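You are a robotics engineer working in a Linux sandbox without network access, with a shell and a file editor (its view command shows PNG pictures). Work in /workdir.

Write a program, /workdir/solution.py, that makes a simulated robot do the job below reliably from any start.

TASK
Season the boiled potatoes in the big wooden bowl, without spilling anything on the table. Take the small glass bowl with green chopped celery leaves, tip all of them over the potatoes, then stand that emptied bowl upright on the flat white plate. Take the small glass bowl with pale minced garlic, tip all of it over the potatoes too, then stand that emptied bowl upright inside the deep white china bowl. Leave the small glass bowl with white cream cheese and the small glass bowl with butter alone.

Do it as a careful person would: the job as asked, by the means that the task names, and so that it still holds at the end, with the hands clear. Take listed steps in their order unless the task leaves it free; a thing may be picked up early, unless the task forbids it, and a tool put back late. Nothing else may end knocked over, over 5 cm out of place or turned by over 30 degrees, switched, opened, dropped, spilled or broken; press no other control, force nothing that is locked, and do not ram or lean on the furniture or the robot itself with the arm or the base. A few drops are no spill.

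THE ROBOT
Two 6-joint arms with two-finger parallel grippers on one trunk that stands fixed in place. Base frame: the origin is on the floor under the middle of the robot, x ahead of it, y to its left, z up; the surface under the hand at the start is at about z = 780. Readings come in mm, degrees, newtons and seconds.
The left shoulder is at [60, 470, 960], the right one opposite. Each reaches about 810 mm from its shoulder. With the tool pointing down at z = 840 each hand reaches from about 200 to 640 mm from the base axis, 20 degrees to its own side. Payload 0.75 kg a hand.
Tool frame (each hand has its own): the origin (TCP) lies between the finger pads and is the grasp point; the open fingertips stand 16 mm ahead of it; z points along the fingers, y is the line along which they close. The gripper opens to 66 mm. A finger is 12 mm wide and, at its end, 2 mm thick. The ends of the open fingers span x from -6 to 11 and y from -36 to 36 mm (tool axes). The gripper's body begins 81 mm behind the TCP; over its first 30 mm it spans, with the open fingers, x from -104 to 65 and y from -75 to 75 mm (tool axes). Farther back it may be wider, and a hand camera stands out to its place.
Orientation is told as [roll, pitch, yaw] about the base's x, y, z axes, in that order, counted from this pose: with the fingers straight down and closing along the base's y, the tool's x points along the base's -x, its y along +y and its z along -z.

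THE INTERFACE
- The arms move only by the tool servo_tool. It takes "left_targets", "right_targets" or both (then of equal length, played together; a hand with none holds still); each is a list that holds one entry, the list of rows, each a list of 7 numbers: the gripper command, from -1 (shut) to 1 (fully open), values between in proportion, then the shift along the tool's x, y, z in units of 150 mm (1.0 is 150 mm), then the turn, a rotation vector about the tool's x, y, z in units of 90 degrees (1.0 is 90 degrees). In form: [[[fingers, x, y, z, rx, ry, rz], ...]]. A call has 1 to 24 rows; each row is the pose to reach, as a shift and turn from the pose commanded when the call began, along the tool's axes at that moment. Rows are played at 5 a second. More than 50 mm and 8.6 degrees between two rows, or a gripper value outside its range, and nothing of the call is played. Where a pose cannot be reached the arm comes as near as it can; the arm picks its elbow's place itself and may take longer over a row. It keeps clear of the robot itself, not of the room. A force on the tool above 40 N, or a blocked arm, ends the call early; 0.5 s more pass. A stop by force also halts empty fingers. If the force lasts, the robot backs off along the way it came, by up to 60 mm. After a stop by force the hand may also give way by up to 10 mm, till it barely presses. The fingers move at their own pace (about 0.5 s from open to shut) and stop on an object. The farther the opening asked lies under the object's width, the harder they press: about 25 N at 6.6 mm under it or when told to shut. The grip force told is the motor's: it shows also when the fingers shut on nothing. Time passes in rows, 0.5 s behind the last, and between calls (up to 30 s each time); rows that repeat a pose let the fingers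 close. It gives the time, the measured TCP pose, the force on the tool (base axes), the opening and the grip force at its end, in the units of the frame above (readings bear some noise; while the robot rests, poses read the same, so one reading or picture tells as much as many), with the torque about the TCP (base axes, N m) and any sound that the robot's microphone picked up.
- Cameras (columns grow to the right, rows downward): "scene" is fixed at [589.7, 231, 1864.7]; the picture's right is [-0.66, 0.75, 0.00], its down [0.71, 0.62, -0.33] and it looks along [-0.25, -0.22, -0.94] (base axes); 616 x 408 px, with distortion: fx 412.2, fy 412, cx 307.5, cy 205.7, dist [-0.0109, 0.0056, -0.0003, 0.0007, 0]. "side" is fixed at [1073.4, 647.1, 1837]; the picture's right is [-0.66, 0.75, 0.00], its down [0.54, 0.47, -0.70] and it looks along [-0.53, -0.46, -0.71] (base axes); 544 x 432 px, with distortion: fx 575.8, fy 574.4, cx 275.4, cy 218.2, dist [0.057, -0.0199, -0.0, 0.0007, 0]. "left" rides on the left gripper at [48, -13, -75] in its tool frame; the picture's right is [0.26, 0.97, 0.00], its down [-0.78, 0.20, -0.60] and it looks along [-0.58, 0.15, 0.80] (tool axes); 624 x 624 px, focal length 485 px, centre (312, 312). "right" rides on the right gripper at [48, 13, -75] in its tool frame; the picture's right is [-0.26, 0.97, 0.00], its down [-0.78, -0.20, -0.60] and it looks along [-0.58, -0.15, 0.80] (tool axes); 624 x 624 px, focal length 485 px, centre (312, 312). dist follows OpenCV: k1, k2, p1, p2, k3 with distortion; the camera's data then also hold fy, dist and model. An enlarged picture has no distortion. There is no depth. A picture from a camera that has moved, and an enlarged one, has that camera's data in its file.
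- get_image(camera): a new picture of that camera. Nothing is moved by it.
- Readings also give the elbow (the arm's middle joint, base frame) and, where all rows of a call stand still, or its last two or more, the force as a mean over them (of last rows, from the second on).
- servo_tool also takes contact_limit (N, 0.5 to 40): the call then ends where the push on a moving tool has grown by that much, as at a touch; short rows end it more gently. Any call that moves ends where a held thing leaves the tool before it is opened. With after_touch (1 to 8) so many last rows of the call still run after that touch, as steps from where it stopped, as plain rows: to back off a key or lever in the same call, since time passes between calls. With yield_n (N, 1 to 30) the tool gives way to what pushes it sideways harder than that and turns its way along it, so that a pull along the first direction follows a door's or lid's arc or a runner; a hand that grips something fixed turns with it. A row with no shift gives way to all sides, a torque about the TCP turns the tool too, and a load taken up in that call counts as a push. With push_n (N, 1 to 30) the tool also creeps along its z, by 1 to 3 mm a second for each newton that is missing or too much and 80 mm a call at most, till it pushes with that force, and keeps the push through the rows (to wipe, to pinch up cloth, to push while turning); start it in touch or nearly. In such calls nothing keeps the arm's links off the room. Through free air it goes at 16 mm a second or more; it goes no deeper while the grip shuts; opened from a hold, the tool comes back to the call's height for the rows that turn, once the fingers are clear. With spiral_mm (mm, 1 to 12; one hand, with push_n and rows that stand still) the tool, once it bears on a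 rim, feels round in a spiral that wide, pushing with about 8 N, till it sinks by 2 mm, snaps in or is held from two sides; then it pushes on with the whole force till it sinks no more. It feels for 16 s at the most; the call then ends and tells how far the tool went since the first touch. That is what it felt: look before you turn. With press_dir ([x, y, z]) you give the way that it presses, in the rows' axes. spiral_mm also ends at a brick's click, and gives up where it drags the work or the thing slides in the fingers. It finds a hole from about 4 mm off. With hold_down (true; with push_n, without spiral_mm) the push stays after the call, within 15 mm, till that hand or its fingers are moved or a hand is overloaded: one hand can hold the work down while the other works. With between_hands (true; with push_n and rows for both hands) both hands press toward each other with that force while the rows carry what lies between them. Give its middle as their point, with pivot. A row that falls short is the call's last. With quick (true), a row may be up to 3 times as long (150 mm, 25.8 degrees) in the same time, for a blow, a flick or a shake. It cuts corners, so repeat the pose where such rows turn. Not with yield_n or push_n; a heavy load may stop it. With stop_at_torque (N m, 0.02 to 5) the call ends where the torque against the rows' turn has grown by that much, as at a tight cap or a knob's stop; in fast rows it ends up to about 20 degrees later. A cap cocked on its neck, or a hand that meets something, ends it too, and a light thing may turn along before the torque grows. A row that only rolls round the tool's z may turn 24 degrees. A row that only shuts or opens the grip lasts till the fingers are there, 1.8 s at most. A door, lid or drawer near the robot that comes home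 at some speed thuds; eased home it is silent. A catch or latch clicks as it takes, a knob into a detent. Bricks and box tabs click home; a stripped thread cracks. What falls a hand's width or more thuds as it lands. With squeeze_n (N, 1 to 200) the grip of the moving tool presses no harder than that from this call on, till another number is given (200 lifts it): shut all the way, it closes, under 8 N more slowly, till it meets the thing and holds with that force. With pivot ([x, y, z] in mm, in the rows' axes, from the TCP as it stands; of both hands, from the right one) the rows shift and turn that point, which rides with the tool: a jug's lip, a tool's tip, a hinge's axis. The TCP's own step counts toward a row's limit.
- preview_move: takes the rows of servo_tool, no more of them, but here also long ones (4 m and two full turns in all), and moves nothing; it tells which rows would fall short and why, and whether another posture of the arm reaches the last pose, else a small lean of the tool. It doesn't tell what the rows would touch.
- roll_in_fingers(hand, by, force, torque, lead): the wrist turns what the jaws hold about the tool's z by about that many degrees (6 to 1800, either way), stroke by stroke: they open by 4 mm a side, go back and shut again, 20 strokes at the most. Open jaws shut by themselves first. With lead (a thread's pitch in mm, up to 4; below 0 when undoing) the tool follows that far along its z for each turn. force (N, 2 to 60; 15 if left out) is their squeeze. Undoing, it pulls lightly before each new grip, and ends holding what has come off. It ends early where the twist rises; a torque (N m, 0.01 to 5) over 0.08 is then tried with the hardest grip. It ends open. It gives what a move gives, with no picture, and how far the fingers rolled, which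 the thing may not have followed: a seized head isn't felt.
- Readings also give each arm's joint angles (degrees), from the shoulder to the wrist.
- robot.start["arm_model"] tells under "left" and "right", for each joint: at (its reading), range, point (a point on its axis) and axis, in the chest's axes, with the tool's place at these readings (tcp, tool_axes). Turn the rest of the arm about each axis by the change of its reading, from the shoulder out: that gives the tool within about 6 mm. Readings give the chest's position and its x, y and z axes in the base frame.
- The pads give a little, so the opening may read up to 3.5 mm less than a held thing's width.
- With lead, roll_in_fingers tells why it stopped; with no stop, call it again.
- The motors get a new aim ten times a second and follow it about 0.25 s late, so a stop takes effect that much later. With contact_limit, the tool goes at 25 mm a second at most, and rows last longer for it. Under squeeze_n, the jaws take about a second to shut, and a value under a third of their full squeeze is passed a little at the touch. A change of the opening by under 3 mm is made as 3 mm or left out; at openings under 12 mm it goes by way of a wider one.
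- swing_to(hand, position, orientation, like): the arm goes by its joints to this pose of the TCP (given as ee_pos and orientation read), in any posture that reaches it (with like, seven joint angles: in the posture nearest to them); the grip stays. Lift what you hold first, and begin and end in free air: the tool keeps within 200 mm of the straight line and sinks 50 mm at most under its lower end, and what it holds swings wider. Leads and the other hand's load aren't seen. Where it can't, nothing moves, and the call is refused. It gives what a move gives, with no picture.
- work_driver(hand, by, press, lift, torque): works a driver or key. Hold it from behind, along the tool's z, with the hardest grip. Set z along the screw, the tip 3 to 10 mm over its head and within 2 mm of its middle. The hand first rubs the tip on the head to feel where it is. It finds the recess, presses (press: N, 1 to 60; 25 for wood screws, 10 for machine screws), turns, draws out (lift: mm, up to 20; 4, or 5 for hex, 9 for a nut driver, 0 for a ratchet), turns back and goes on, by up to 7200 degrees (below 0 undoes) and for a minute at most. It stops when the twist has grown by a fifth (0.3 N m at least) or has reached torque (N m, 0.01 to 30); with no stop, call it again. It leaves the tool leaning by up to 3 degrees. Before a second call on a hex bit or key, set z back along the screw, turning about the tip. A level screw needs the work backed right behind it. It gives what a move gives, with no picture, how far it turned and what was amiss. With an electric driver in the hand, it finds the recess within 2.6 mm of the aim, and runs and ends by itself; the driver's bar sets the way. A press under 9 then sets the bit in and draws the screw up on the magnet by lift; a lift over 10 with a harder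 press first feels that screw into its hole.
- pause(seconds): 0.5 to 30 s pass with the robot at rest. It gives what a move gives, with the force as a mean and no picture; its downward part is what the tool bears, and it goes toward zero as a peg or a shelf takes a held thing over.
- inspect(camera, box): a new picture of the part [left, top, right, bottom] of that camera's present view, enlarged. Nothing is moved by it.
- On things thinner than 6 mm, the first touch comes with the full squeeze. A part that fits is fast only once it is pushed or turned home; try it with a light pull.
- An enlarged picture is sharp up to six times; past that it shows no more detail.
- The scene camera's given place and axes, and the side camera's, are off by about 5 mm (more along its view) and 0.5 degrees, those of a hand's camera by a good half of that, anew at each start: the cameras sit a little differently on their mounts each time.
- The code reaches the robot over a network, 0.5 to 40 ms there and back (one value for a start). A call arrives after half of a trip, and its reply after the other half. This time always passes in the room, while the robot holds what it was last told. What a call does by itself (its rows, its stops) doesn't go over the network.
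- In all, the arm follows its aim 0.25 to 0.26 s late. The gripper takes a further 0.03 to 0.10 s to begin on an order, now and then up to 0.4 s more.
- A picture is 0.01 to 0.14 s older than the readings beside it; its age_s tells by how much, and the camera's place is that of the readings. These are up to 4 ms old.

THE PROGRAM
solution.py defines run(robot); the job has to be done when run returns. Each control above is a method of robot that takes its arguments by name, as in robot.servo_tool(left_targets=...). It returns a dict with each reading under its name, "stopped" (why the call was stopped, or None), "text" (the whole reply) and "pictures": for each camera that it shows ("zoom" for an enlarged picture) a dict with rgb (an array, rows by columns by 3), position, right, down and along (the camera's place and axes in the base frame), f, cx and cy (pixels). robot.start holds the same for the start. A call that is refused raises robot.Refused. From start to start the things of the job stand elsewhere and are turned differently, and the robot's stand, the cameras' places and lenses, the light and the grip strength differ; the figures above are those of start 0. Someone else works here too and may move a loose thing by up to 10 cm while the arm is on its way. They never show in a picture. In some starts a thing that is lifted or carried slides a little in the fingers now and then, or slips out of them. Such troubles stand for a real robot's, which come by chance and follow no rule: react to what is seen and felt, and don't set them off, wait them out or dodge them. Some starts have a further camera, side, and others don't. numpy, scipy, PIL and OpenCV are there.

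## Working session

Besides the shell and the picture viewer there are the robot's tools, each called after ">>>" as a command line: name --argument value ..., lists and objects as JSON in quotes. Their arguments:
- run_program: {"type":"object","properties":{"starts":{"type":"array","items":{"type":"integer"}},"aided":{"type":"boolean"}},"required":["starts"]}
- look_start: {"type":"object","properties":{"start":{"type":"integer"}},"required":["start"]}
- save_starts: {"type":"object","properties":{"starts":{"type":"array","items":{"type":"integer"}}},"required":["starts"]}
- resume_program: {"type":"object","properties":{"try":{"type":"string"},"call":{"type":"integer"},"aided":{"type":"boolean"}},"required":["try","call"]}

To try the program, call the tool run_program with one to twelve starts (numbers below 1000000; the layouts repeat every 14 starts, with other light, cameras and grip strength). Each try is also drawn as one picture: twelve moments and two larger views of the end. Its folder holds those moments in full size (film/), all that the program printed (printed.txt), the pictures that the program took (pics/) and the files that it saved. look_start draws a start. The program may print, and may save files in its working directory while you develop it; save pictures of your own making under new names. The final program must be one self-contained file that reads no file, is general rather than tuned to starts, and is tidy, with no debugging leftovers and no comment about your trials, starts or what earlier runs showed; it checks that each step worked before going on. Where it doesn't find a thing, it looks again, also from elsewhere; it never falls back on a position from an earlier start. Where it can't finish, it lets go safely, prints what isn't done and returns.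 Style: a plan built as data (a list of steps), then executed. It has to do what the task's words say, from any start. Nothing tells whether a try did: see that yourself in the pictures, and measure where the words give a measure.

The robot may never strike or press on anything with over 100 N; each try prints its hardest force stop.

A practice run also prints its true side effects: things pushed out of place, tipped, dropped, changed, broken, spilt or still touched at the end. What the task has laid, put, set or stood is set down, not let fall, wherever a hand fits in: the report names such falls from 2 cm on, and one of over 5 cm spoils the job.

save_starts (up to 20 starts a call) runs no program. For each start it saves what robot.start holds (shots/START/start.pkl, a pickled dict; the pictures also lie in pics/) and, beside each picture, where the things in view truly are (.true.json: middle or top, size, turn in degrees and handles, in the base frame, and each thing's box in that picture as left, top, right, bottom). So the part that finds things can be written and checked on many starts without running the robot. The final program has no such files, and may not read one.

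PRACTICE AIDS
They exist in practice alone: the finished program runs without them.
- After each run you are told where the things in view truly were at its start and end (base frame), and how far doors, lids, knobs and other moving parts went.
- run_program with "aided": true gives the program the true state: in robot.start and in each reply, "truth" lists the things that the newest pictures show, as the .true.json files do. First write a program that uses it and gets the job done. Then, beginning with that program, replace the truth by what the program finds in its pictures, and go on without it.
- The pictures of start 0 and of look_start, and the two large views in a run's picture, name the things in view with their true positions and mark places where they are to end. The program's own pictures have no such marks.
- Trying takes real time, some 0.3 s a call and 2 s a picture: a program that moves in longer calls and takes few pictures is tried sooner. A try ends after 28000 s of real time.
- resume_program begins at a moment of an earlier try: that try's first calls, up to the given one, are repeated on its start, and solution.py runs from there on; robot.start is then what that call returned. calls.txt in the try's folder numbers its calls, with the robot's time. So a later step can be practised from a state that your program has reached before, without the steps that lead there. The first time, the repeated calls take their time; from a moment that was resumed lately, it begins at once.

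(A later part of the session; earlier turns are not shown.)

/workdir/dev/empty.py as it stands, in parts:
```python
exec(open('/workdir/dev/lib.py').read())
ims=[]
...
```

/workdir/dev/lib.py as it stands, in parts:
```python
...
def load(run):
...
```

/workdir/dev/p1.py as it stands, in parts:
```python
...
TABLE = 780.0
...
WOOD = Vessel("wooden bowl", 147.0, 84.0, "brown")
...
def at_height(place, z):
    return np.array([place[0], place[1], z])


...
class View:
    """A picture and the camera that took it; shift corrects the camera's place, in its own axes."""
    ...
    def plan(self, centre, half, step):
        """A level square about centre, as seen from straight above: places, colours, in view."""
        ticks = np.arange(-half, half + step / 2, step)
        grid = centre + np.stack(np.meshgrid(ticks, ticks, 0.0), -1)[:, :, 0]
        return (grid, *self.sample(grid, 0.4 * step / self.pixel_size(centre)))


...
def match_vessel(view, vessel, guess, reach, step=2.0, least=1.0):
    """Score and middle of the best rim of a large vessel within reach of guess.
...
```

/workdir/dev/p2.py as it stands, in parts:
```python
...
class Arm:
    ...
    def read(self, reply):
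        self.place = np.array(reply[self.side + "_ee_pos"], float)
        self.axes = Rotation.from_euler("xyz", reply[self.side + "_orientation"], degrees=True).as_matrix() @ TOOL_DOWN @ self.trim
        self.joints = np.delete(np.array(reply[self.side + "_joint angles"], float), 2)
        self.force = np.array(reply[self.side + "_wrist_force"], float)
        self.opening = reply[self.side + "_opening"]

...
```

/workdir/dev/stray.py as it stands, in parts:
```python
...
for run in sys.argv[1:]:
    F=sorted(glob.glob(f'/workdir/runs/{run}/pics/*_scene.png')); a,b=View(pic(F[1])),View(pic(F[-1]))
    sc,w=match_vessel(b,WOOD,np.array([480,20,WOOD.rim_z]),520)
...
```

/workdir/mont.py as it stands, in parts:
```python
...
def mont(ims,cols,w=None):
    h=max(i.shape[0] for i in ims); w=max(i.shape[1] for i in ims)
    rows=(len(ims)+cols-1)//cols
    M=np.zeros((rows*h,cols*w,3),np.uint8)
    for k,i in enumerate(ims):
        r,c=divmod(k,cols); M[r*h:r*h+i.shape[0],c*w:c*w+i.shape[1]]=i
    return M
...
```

View /workdir/tmp/a.png

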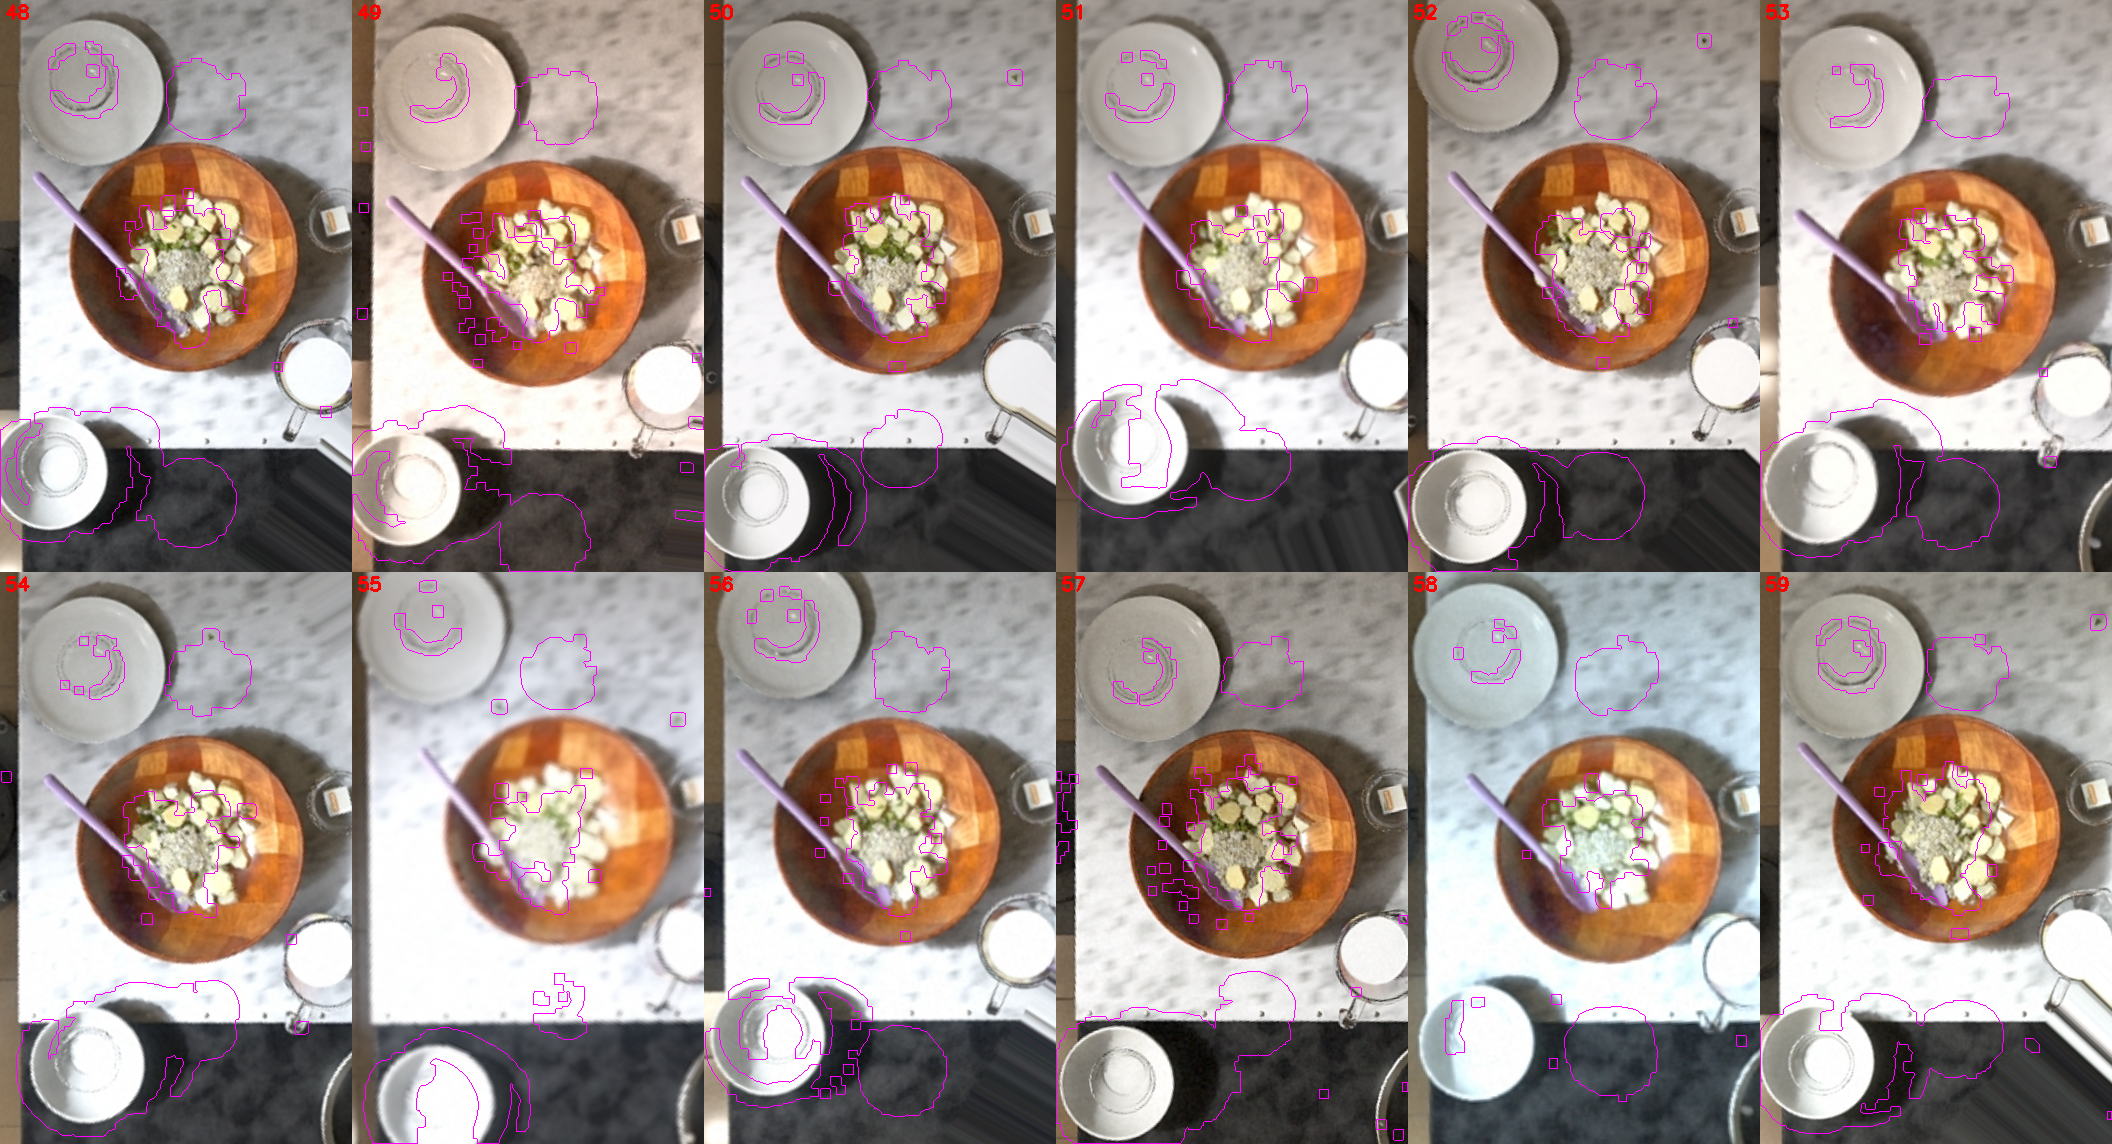

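View /workdir/tmp/b.png

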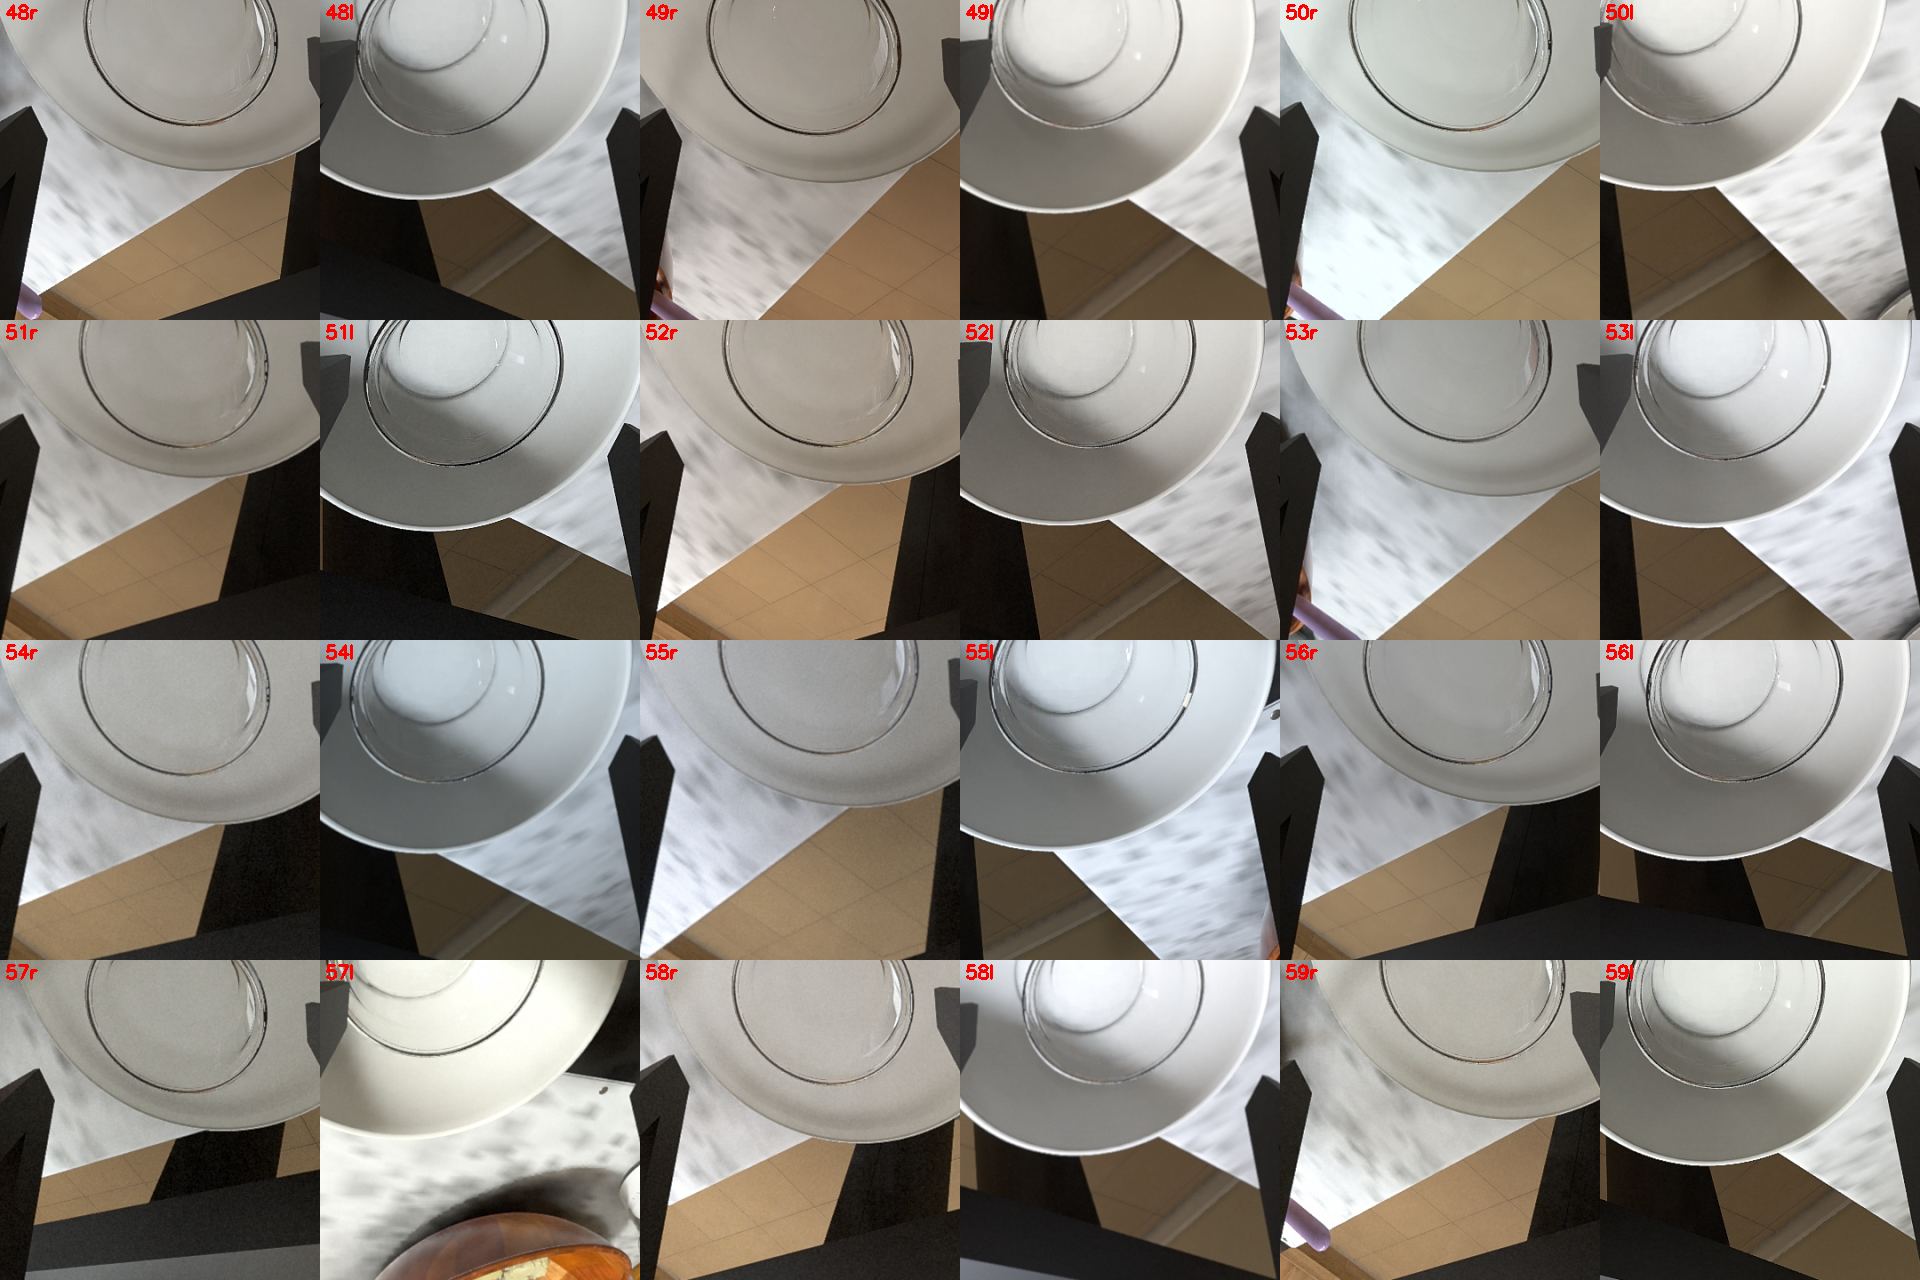

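```bash
cd /workdir && cat dev/lib.py | head -40; cat runs/043_start50/calls.txt | head -60; cat > dev/when.py <<'EOF'
exec(open('/workdir/dev/lib.py').read())
def pic(f):
    j=json.load(open(f[:-4]+'.json')); j['rgb']=cv2.imread(f)[:,:,::-1]
    return j
ims=[]
for run in sys.argv[1:]:
    F=sorted(glob.glob(f'/workdir/runs/{run}/pics/*_scene.png'))
    b=View(pic(F[-1]))
    sc,w=match_vessel(b,WOOD,np.array([480,20,WOOD.rim_z]),520)
    c=at_height(w,TABLE)+[60,-230,0]
    for f in (F[1],F[3],F[4],F[-1]):
        B=View(pic(f)).plan(c,170,1.0)[1]
        im=(255*(B/255.)**0.8).astype(np.uint8)[:,:,::-1].copy()
        cv2.putText(im,run[9:]+' '+f[-13:-10],(5,18),0,0.6,(0,0,255),2); ims.append(im)
cv2.imwrite('/workdir/tmp/a.png',mont(ims,4))
EOF
python3 dev/when.py 043_start50 043_start52 043_start54 043_start55 043_start59
```

```text
import pickle,time,glob,sys,json,types
sys.path.insert(0,'/workdir')
exec(open('/workdir/dev/p1.py').read()+open('/workdir/dev/p2.py').read())
from mont import mont
np.set_printoptions(suppress=True,linewidth=200,precision=1)
import re
def load(run):
    D={}
    L=open(f'/workdir/runs/{run}/log.txt').read().split('\n')
    sh={s:np.array([float(x) for x in re.search(r'\[(.*)\]',l).group(1).split()]) for s,l in zip(('right','left'),L[:2])}
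    for n,cam,p,png,rep,truth in pickle.load(open(f'/workdir/runs/{run}/pics.pkl','rb')):
        p=dict(p,rgb=cv2.imdecode(png,1)); o=types.SimpleNamespace(n=n,cam=cam,pic=p,rep=rep,truth=truth,shift=sh.get(cam,np.zeros(3)))
        if cam in sh:
            o.place=np.array(rep[cam+'_ee_pos']); o.axes=Rotation.from_euler('xyz',rep[cam+'_orientation'],degrees=True).as_matrix()@TOOL_DOWN; o.gap=rep[cam+'_opening']; o.sense=1 if cam=='right' else -1
        D[n]=o
    return D
def draw(im,v,c,ax,r,col=(0,255,0)):
    for u in v.project(c+r*spokes(ax,90)): cv2.circle(im,tuple(int(x) for x in np.clip(u,-5,2000)),1,col,-1)
def bgr(o): return np.ascontiguousarray(o.pic['rgb'][:,:,::-1])
1 5.4 s servo_tool
2 8.9 s servo_tool
3 8.9 s get_image
4 9.8 s get_image
5 9.8 s inspect
6 9.9 s inspect
7 15.4 s servo_tool
8 17.5 s servo_tool
9 17.5 s get_image
10 19.4 s servo_tool
11 20.1 s servo_tool
12 20.1 s get_image
13 21.2 s servo_tool
14 22.3 s servo_tool
15 22.3 s get_image
16 23.9 s servo_tool
17 24.7 s servo_tool
18 25.4 s servo_tool
19 27.6 s servo_tool
20 27.6 s get_image
21 32.2 s servo_tool
22 32.2 s get_image
23 32.4 s get_image
24 37.8 s servo_tool
25 43.1 s servo_tool
26 43.8 s servo_tool
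27 46.1 s servo_tool
28 51.4 s servo_tool
29 54.2 s servo_tool
30 57.2 s servo_tool
31 57.2 s get_image
32 58.7 s servo_tool
33 59.8 s servo_tool
34 60.7 s servo_tool
35 61.4 s servo_tool
36 62.1 s servo_tool
37 62.9 s servo_tool
38 63.6 s servo_tool
39 64.3 s servo_tool
40 65.0 s servo_tool
41 65.7 s servo_tool
42 66.4 s servo_tool
43 67.1 s servo_tool
44 68.6 s servo_tool
45 70.8 s servo_tool
46 72.1 s servo_tool
47 72.1 s get_image
48 77.8 s servo_tool
49 80.7 s servo_tool
50 80.7 s get_image
51 81.8 s get_image
52 81.9 s inspect
53 82.0 s inspect
54 87.5 s servo_tool
55 88.8 s servo_tool
56 88.8 s get_image
57 90.7 s servo_tool
58 91.5 s servo_tool
59 91.5 s get_image
60 92.5 s servo_tool
```

View /workdir/tmp/a.png

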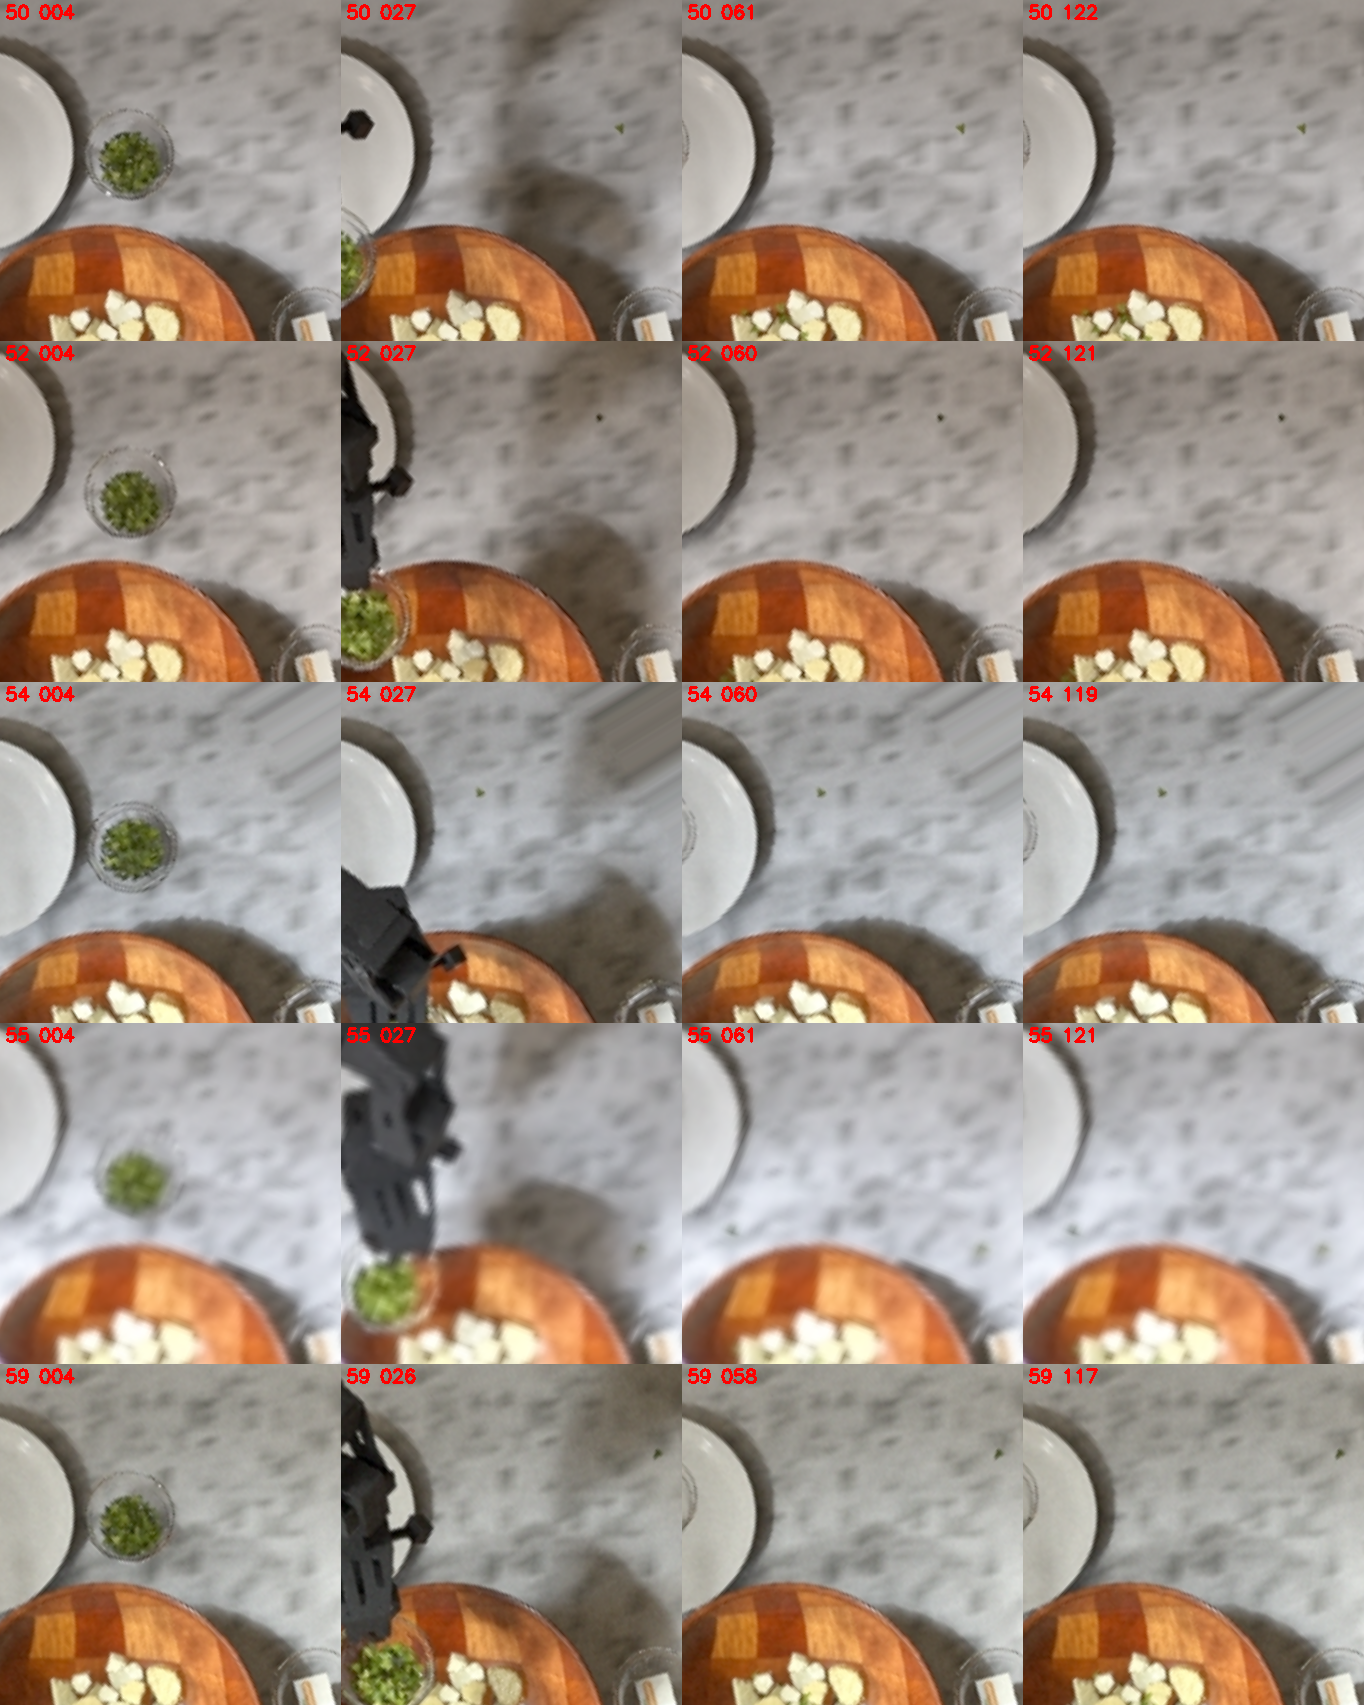

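```bash
cd /workdir && cat > dev/when2.py <<'EOF'
exec(open('/workdir/dev/lib.py').read())
ims=[]
for run in sys.argv[1:]:
    F=sorted(glob.glob(f'/workdir/runs/{run}/pics/*_right.png'))
    for f in F[2:6]:
        im=cv2.imread(f); im=(255*(im/255.)**0.8).astype(np.uint8); im=cv2.resize(im,(480,480),interpolation=cv2.INTER_AREA)
        cv2.putText(im,run[9:]+' '+f[-13:-10],(5,18),0,0.6,(0,0,255),2); ims.append(im)
cv2.imwrite('/workdir/tmp/a.png',mont(ims,4))
EOF
python3 dev/when2.py 043_start50 043_start52 043_start54 043_start59; ls runs | tr '\n' ' '
```

```text
002_start0 003_start0 004_start1 004_start10 004_start11 004_start13 004_start2 004_start3 004_start4 004_start5 004_start6 004_start7 004_start8 004_start9 005_start0 006_start0 007_start20 007_start21 007_start22 007_start23 007_start24 007_start25 008_start25 009_start25 010_start25 011_start25 012_start25 013_start20 013_start25 013_start26 013_start27 014_start21 015_start21 015_start26 015_start27 016_start25 016_start26 016_start27 017_start28 017_start29 017_start30 017_start31 017_start32 017_start33 017_start34 017_start35 018_start25 019_start25 020_start25 021_start25 022_start28 023_start29 024_start31 025_start31 026_start20 026_start25 026_start26 026_start27 026_start28 026_start29 026_start31 026_start35 027_start35 028_start20 029_start31 030_start31 031_start31 032_start31 033_start35 034_start36 034_start37 034_start38 034_start39 034_start40 034_start41 034_start42 034_start43 034_start44 034_start45 034_start46 034_start47 035_start0 036_start21 037_start22 038_start35 039_start24 040_start30 041_start24 042_start24 043_start48 043_start49 043_start50 043_start51 043_start52 043_start53 043_start54 043_start55 043_start56 043_start57 043_start58 043_start59 
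```

View /workdir/tmp/a.png

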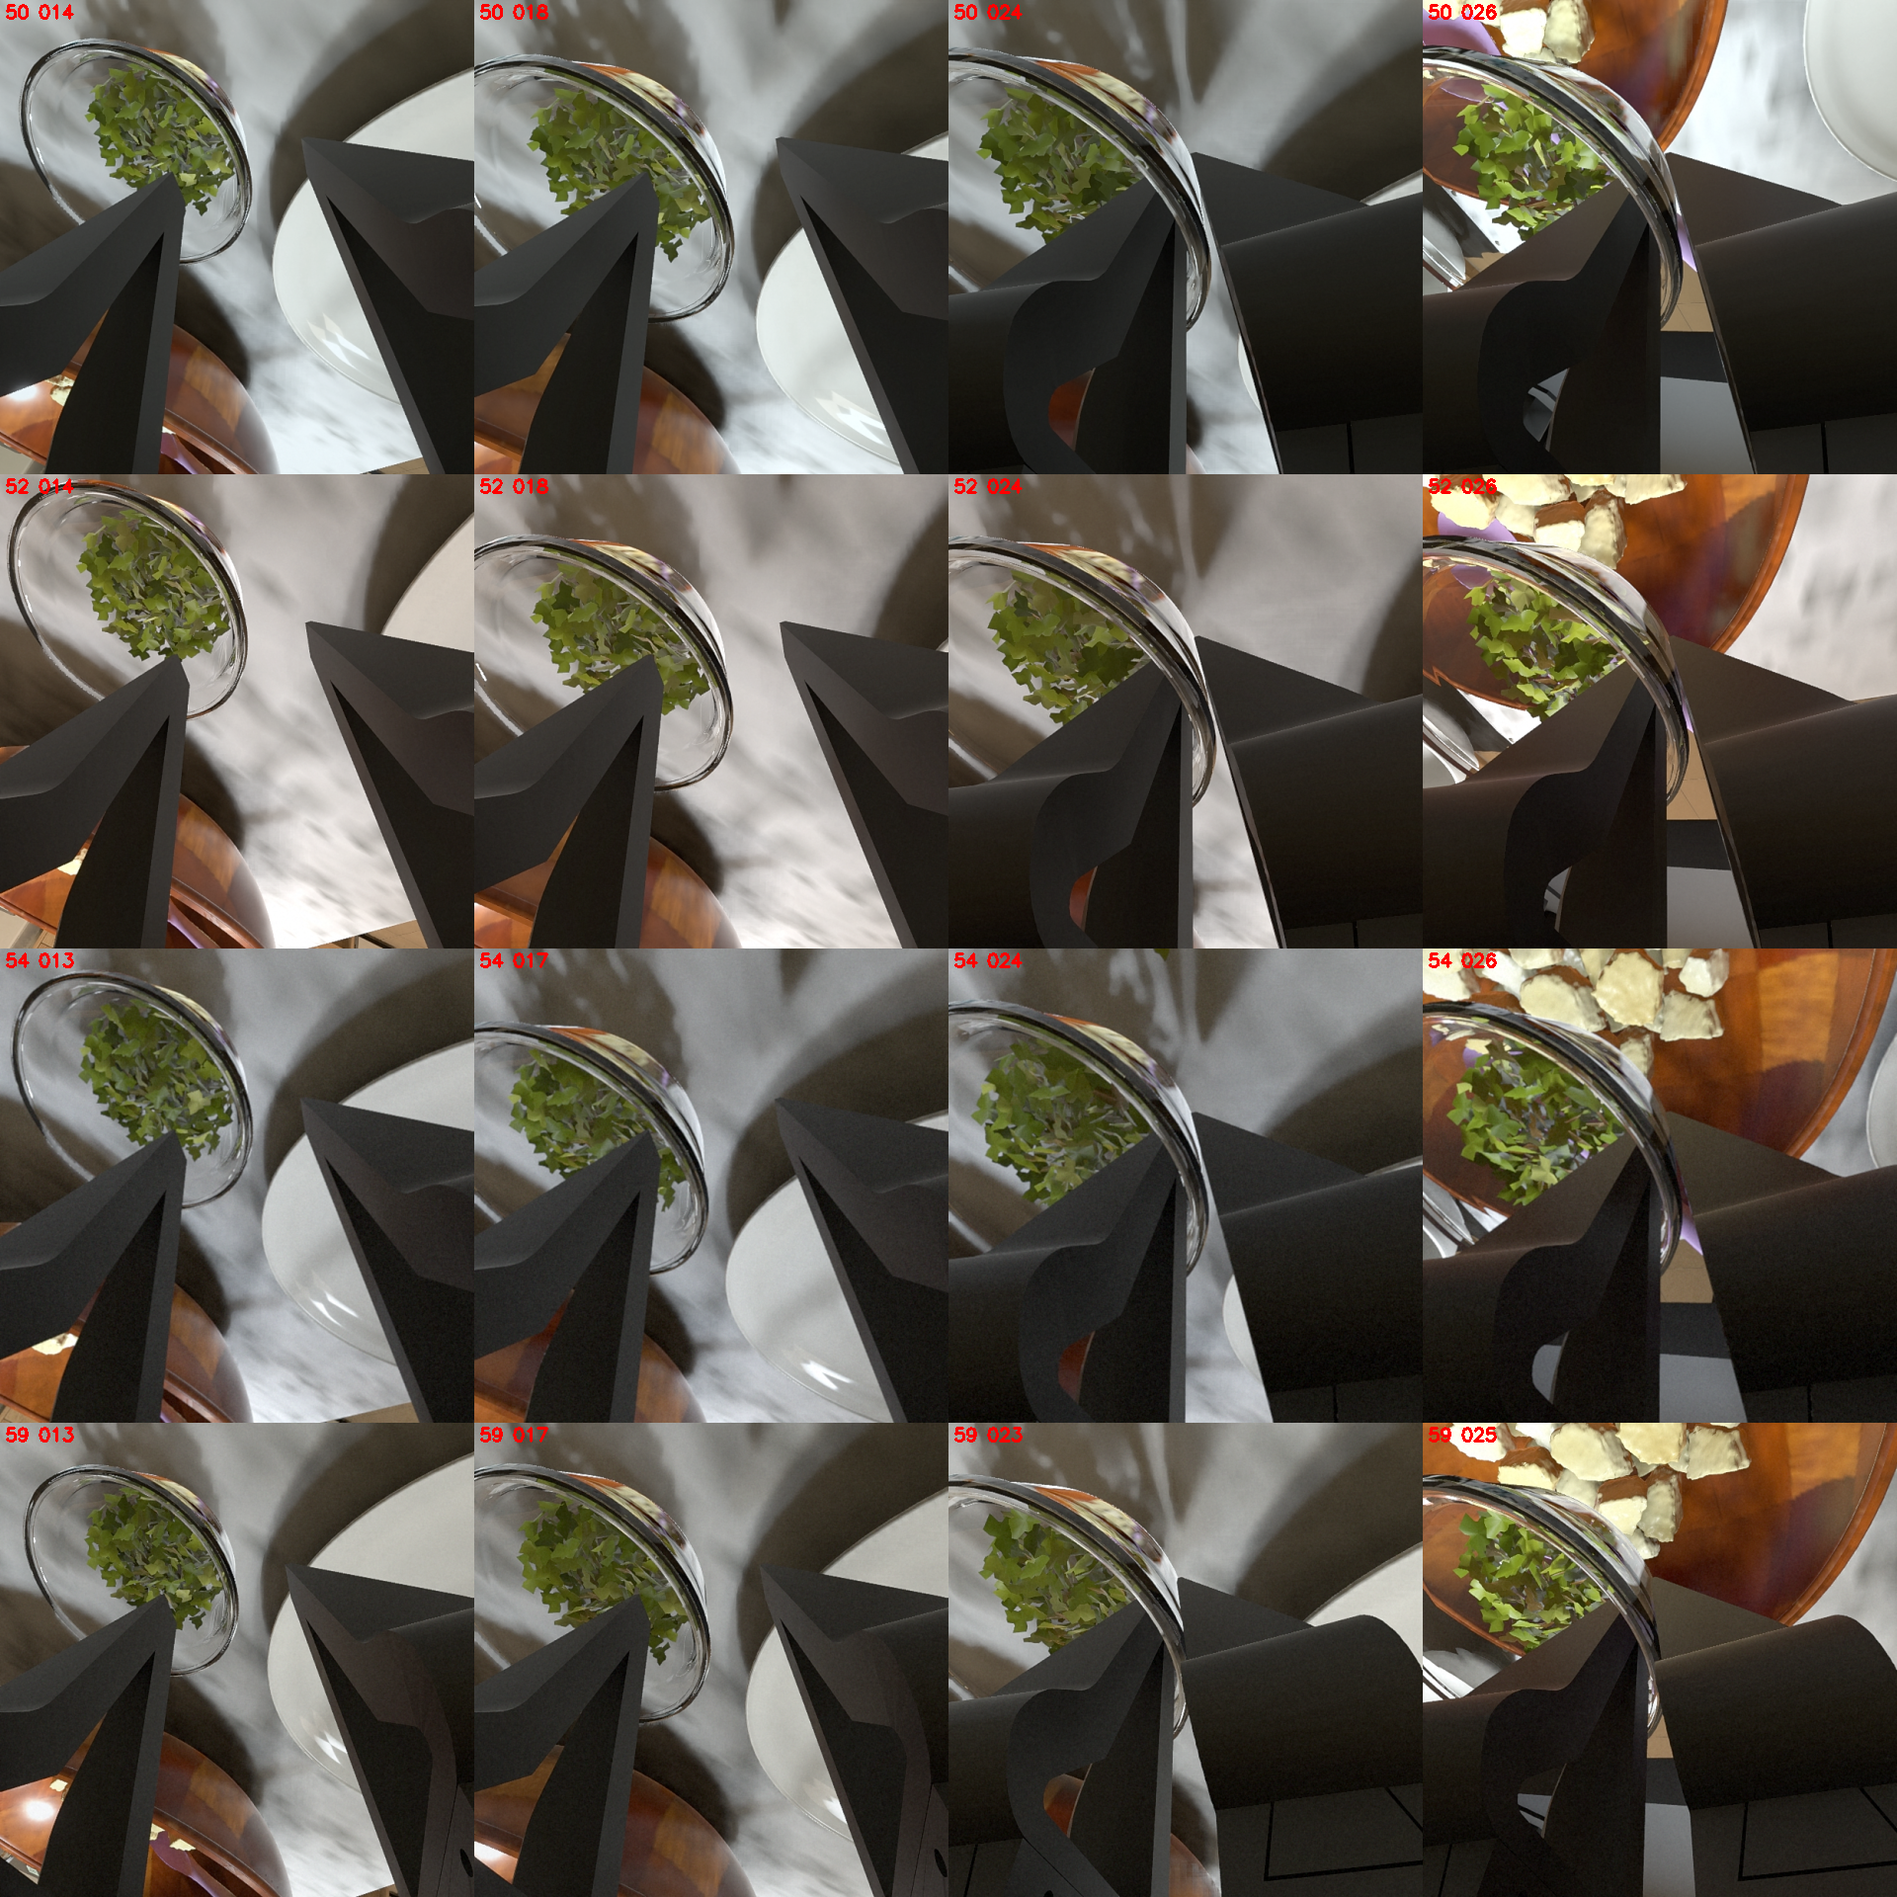

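```bash
cd /workdir && diff <(sed -n '/    def pinch/,/    def carry/p' runs/034_start36/solution.py) <(sed -n '/    def pinch/,/    def carry/p' solution.py); grep -n -i "brush" runs/034_start36/solution.py; sed -n '/def shut_jaws/,/def calibrate/p' runs/034_start36/solution.py; grep -n "GRIP_DEPTH =\|NARROW_GAP =\|SQUEEZE =" runs/034_start36/solution.py;  python3 dev/stray.py $(cd runs; ls -d 034_start*); cat dev/hook.py 2>/dev/null | head -80; cat dev/build.sh; ls dev
```

```text
2,3c2,3
<         """Come down with a finger on either side of the wall, and shut them; gives the rim's last seen place.
<         The jaws narrow above the filling and the inner finger brushes down the wall, so that nothing gets between."""
---
>         """Come down with a finger on either side of the wall, and shut them; gives the rim's last place.
>         The jaws narrow while their tips are above the filling, so that none of it gets between them and the wall."""
5d4
<         outward = heading(azimuth - 90 * arm.sense)
7,9c6,9
<         def come_to(height, brush=0.0):
<             place, axes = grip.upright(rim + brush * outward, azimuth)
<             arm.steer(place - height * axes[:, 2], axes)
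---
>         def come_to(*heights):
>             place, axes = grip.upright(rim, azimuth)
>             for height in heights:
>                 arm.steer(place - height * axes[:, 2], axes)
12,14c12,15
<         come_to(NEAR + 20)
<         come_to(NEAR)
<         rim = self.spot_glass(arm.look(), rim, 14, height_known=True)[0]
---
>         come_to(NEAR + 20, NEAR)
>         rim = self.track_glass(arm.look(), rim, 14)
>         if rim is None:
>             raise Setback("the glass bowl no longer shows under the hand")
16,20c17,22
<         come_to(NEAR - 15)
<         come_to(17)
<         rim = self.spot_glass(arm.look(), rim, 10, height_known=True)[0]
<         brush = 0.0 if tight else BRUSH
<         come_to(13, brush / 2)
---
>         come_to(NEAR - 15, 15)
>         closer = self.track_glass(arm.look(), rim, 10)
>         rim = rim if closer is None else closer
>         place, axes = grip.upright(rim, azimuth)
>         if abs((place - arm.place) @ axes[:, 1]) > 5:
>             come_to(13)
22,23c24
<         come_to(6, brush * 3 / 4)
<         come_to(0, brush)
---
>         come_to(6, 0)
25c26
<         if not EMPTY_JAWS < arm.opening < NARROW_GAP or rim[2] - arm.place[2] < GRIP_DEPTH - 8:
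---
>         if not EMPTY_JAWS < arm.opening < NARROW_GAP or arm.place[2] > place[2] + 8:
799:BRUSH = 6.0                                       # how far the inner finger draws a bowl toward itself
879:        The jaws narrow above the filling and the inner finger brushes down the wall, so that nothing gets between."""
883:        def come_to(height, brush=0.0):
884:            place, axes = grip.upright(rim + brush * outward, azimuth)
895:        brush = 0.0 if tight else BRUSH
896:        come_to(13, brush / 2)
898:        come_to(6, brush * 3 / 4)
899:        come_to(0, brush)
    def shut_jaws(self):
        self.gap = 0.0
        self.play([self.told] * 7, squeeze_n=SQUEEZE)

    def calibrate(self, picture):
385:SQUEEZE = 16.0    # N; a harder one would jerk a bowl that sags in the fingers, and toss its filling
566:GRIP_DEPTH = 10.0                      # of the grasp point under the rim
797:WIDE_GAP, SLIM_GAP, NARROW_GAP = 34.0, 16.0, 7.0  # openings of the jaws on the way in and out


# ================= development logging (not part of the final program)
import pickle as _pk, time as _tm, traceback as _tb
np.set_printoptions(suppress=True, linewidth=220, precision=1)
_L=[]; _S={'n':0,'pic':None}
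def _log(*a): _L.append(' '.join(str(x) for x in a))
def _fmt(r):
    if isinstance(r,tuple): return ' '.join(_fmt(x) for x in r)
    if isinstance(r,(float,np.floating)): return '%.2f'%r
    if isinstance(r,np.ndarray) and r.shape==(3,) and abs(np.linalg.norm(r)-1)<1e-3: return 'ax'+str((np.degrees(np.arcsin(r))[:2]).round(1))
    return str(r)
def _wrap(name,show=lambda a:''):
    f=globals()[name]
    def g(*a,**k):
        r=f(*a,**k); _log('   ',name,show(a),_fmt(r)); return r
    globals()[name]=g
_wrap('match_vessel',lambda a:a[1].name+' guess '+str(a[2])); _wrap('match_filling',lambda a:a[1].name); _wrap('match_ring'); _wrap('match_glass',lambda a:'guess '+str(a[1])); _wrap('fit_glass'); _wrap('match_fingers'); _wrap('choose_azimuth'); _wrap('shows_leftovers')
_play=Arm.play
def _play2(self,poses,**k):
    try: _play(self,poses,**k)
    finally: _log('  #%d %s n%d'%(_S['n'],self.side[0],len(poses)),self.place,'lag',self.place-self.told[0],turn_vector(self.axes@self.told[1].T),'F',self.force,'gap %.1f'%self.opening,'q',self.joints.round(),'res %.1f'%self.resistance(),'t %.0f'%_S.get('t',0))
Arm.play=_play2
for _n in ('take','tip','stand','check','recover','clear_hands','put_back','confirm_from_aside'):
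    def _mk(n):
        f=getattr(Job,n)
        def g(self,*a):
            _log('==',n,(getattr(a[0],"words",None) or a[0].name) if a else '')
            try: return f(self,*a)
            except Exception as e: _log('!!',repr(e)); raise
        setattr(Job,n,g)
    _mk(_n)
_slid=Grip.as_slid
def _slid2(self,*a):
    r=_slid(self,*a); _log('    grip %.1f -> %.1f'%(self.depth,r.depth),'nomatch' if r is self else ''); return r
Grip.as_slid=_slid2
class _Proxy:
    def __init__(s,r): s._r=r; s.start=r.start; s.Refused=r.Refused; s.D=[]; s.last=r.start
    def __getattr__(s,n):
        f=getattr(s._r,n)
        def g(**k):
            _S['n']+=1; r=f(**k)
            if 'clock' in r: _S['t']=r['clock']; s.last=r
            if r.get('stopped') or 'ound' in r.get('text','') or 'thud' in r.get('text',''): _log('  TEXT',r.get('stopped'),[l for l in r['text'].split('\n') if 'ound' in l or 'thud' in l or 'stop' in l])
            if n in('get_image','inspect'):
                T=[(t['name'].split()[-2][:5] if t['name']!='side plate' else 'plate',t['centre'],t['tilt']) for t in r.get('truth') or [] if t['name'] in('small glass bowl','wooden bowl','side plate','serving dish')]
                _log('  #%d PIC'%_S['n'],n,k['camera'],' '.join('%s%s/%s'%(a,[int(v) for v in b],c) for a,b,c in T).replace(', ',','))
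                p=next(iter(r['pictures'].values()))
                s.D.append((_S['n'],k['camera'],{a:b for a,b in p.items() if a!='rgb'},cv2.imencode('.png',np.asarray(p['rgb']))[1],{a:b for a,b in s.last.items() if a not in('pictures','text','truth')},r.get('truth')))
            return r
        return g
_run=run
def run(robot):
    p=_Proxy(robot)
    try: _run(p)
    except Exception: _log(_tb.format_exc()); print(_tb.format_exc()[-600:])
    open('log.txt','w').write('\n'.join(_L)+'\n'); _pk.dump(p.D,open('pics.pkl','wb'))
cd /workdir
cat dev/p1.py dev/p2.py dev/p3.py > solution.py
[ "$1" = dev ] && cat dev/hook.py >> solution.py
python3 -c "import solution" && wc -l solution.py
after.py
base.py
build.sh
collect.py
dep.py
e1.py
e2.py
e3.py
e4.py
e5.py
e6.py
e7.py
e7v.py
e8.py
e9.py
empty.py
ends.py
fault.py
g1.py
g2.py
g3.py
g4.py
g5.py
hook.py
k1.py
k2.py
k3.py
l1.py
lg.sh
lib.py
marg.py
old
old2
old3
p1.py
p1_prev.py
p2.py
p3.py
pairs.py
show.py
slide.py
stray.py
t1.py
t2.py
t3.py
t4.py
t5.py
t6.py
t7.py
v.py
v1.py
v2.py
v3.py
v4.py
v5.py
v6.py
v7.py
vis.py
when.py
when2.py
```

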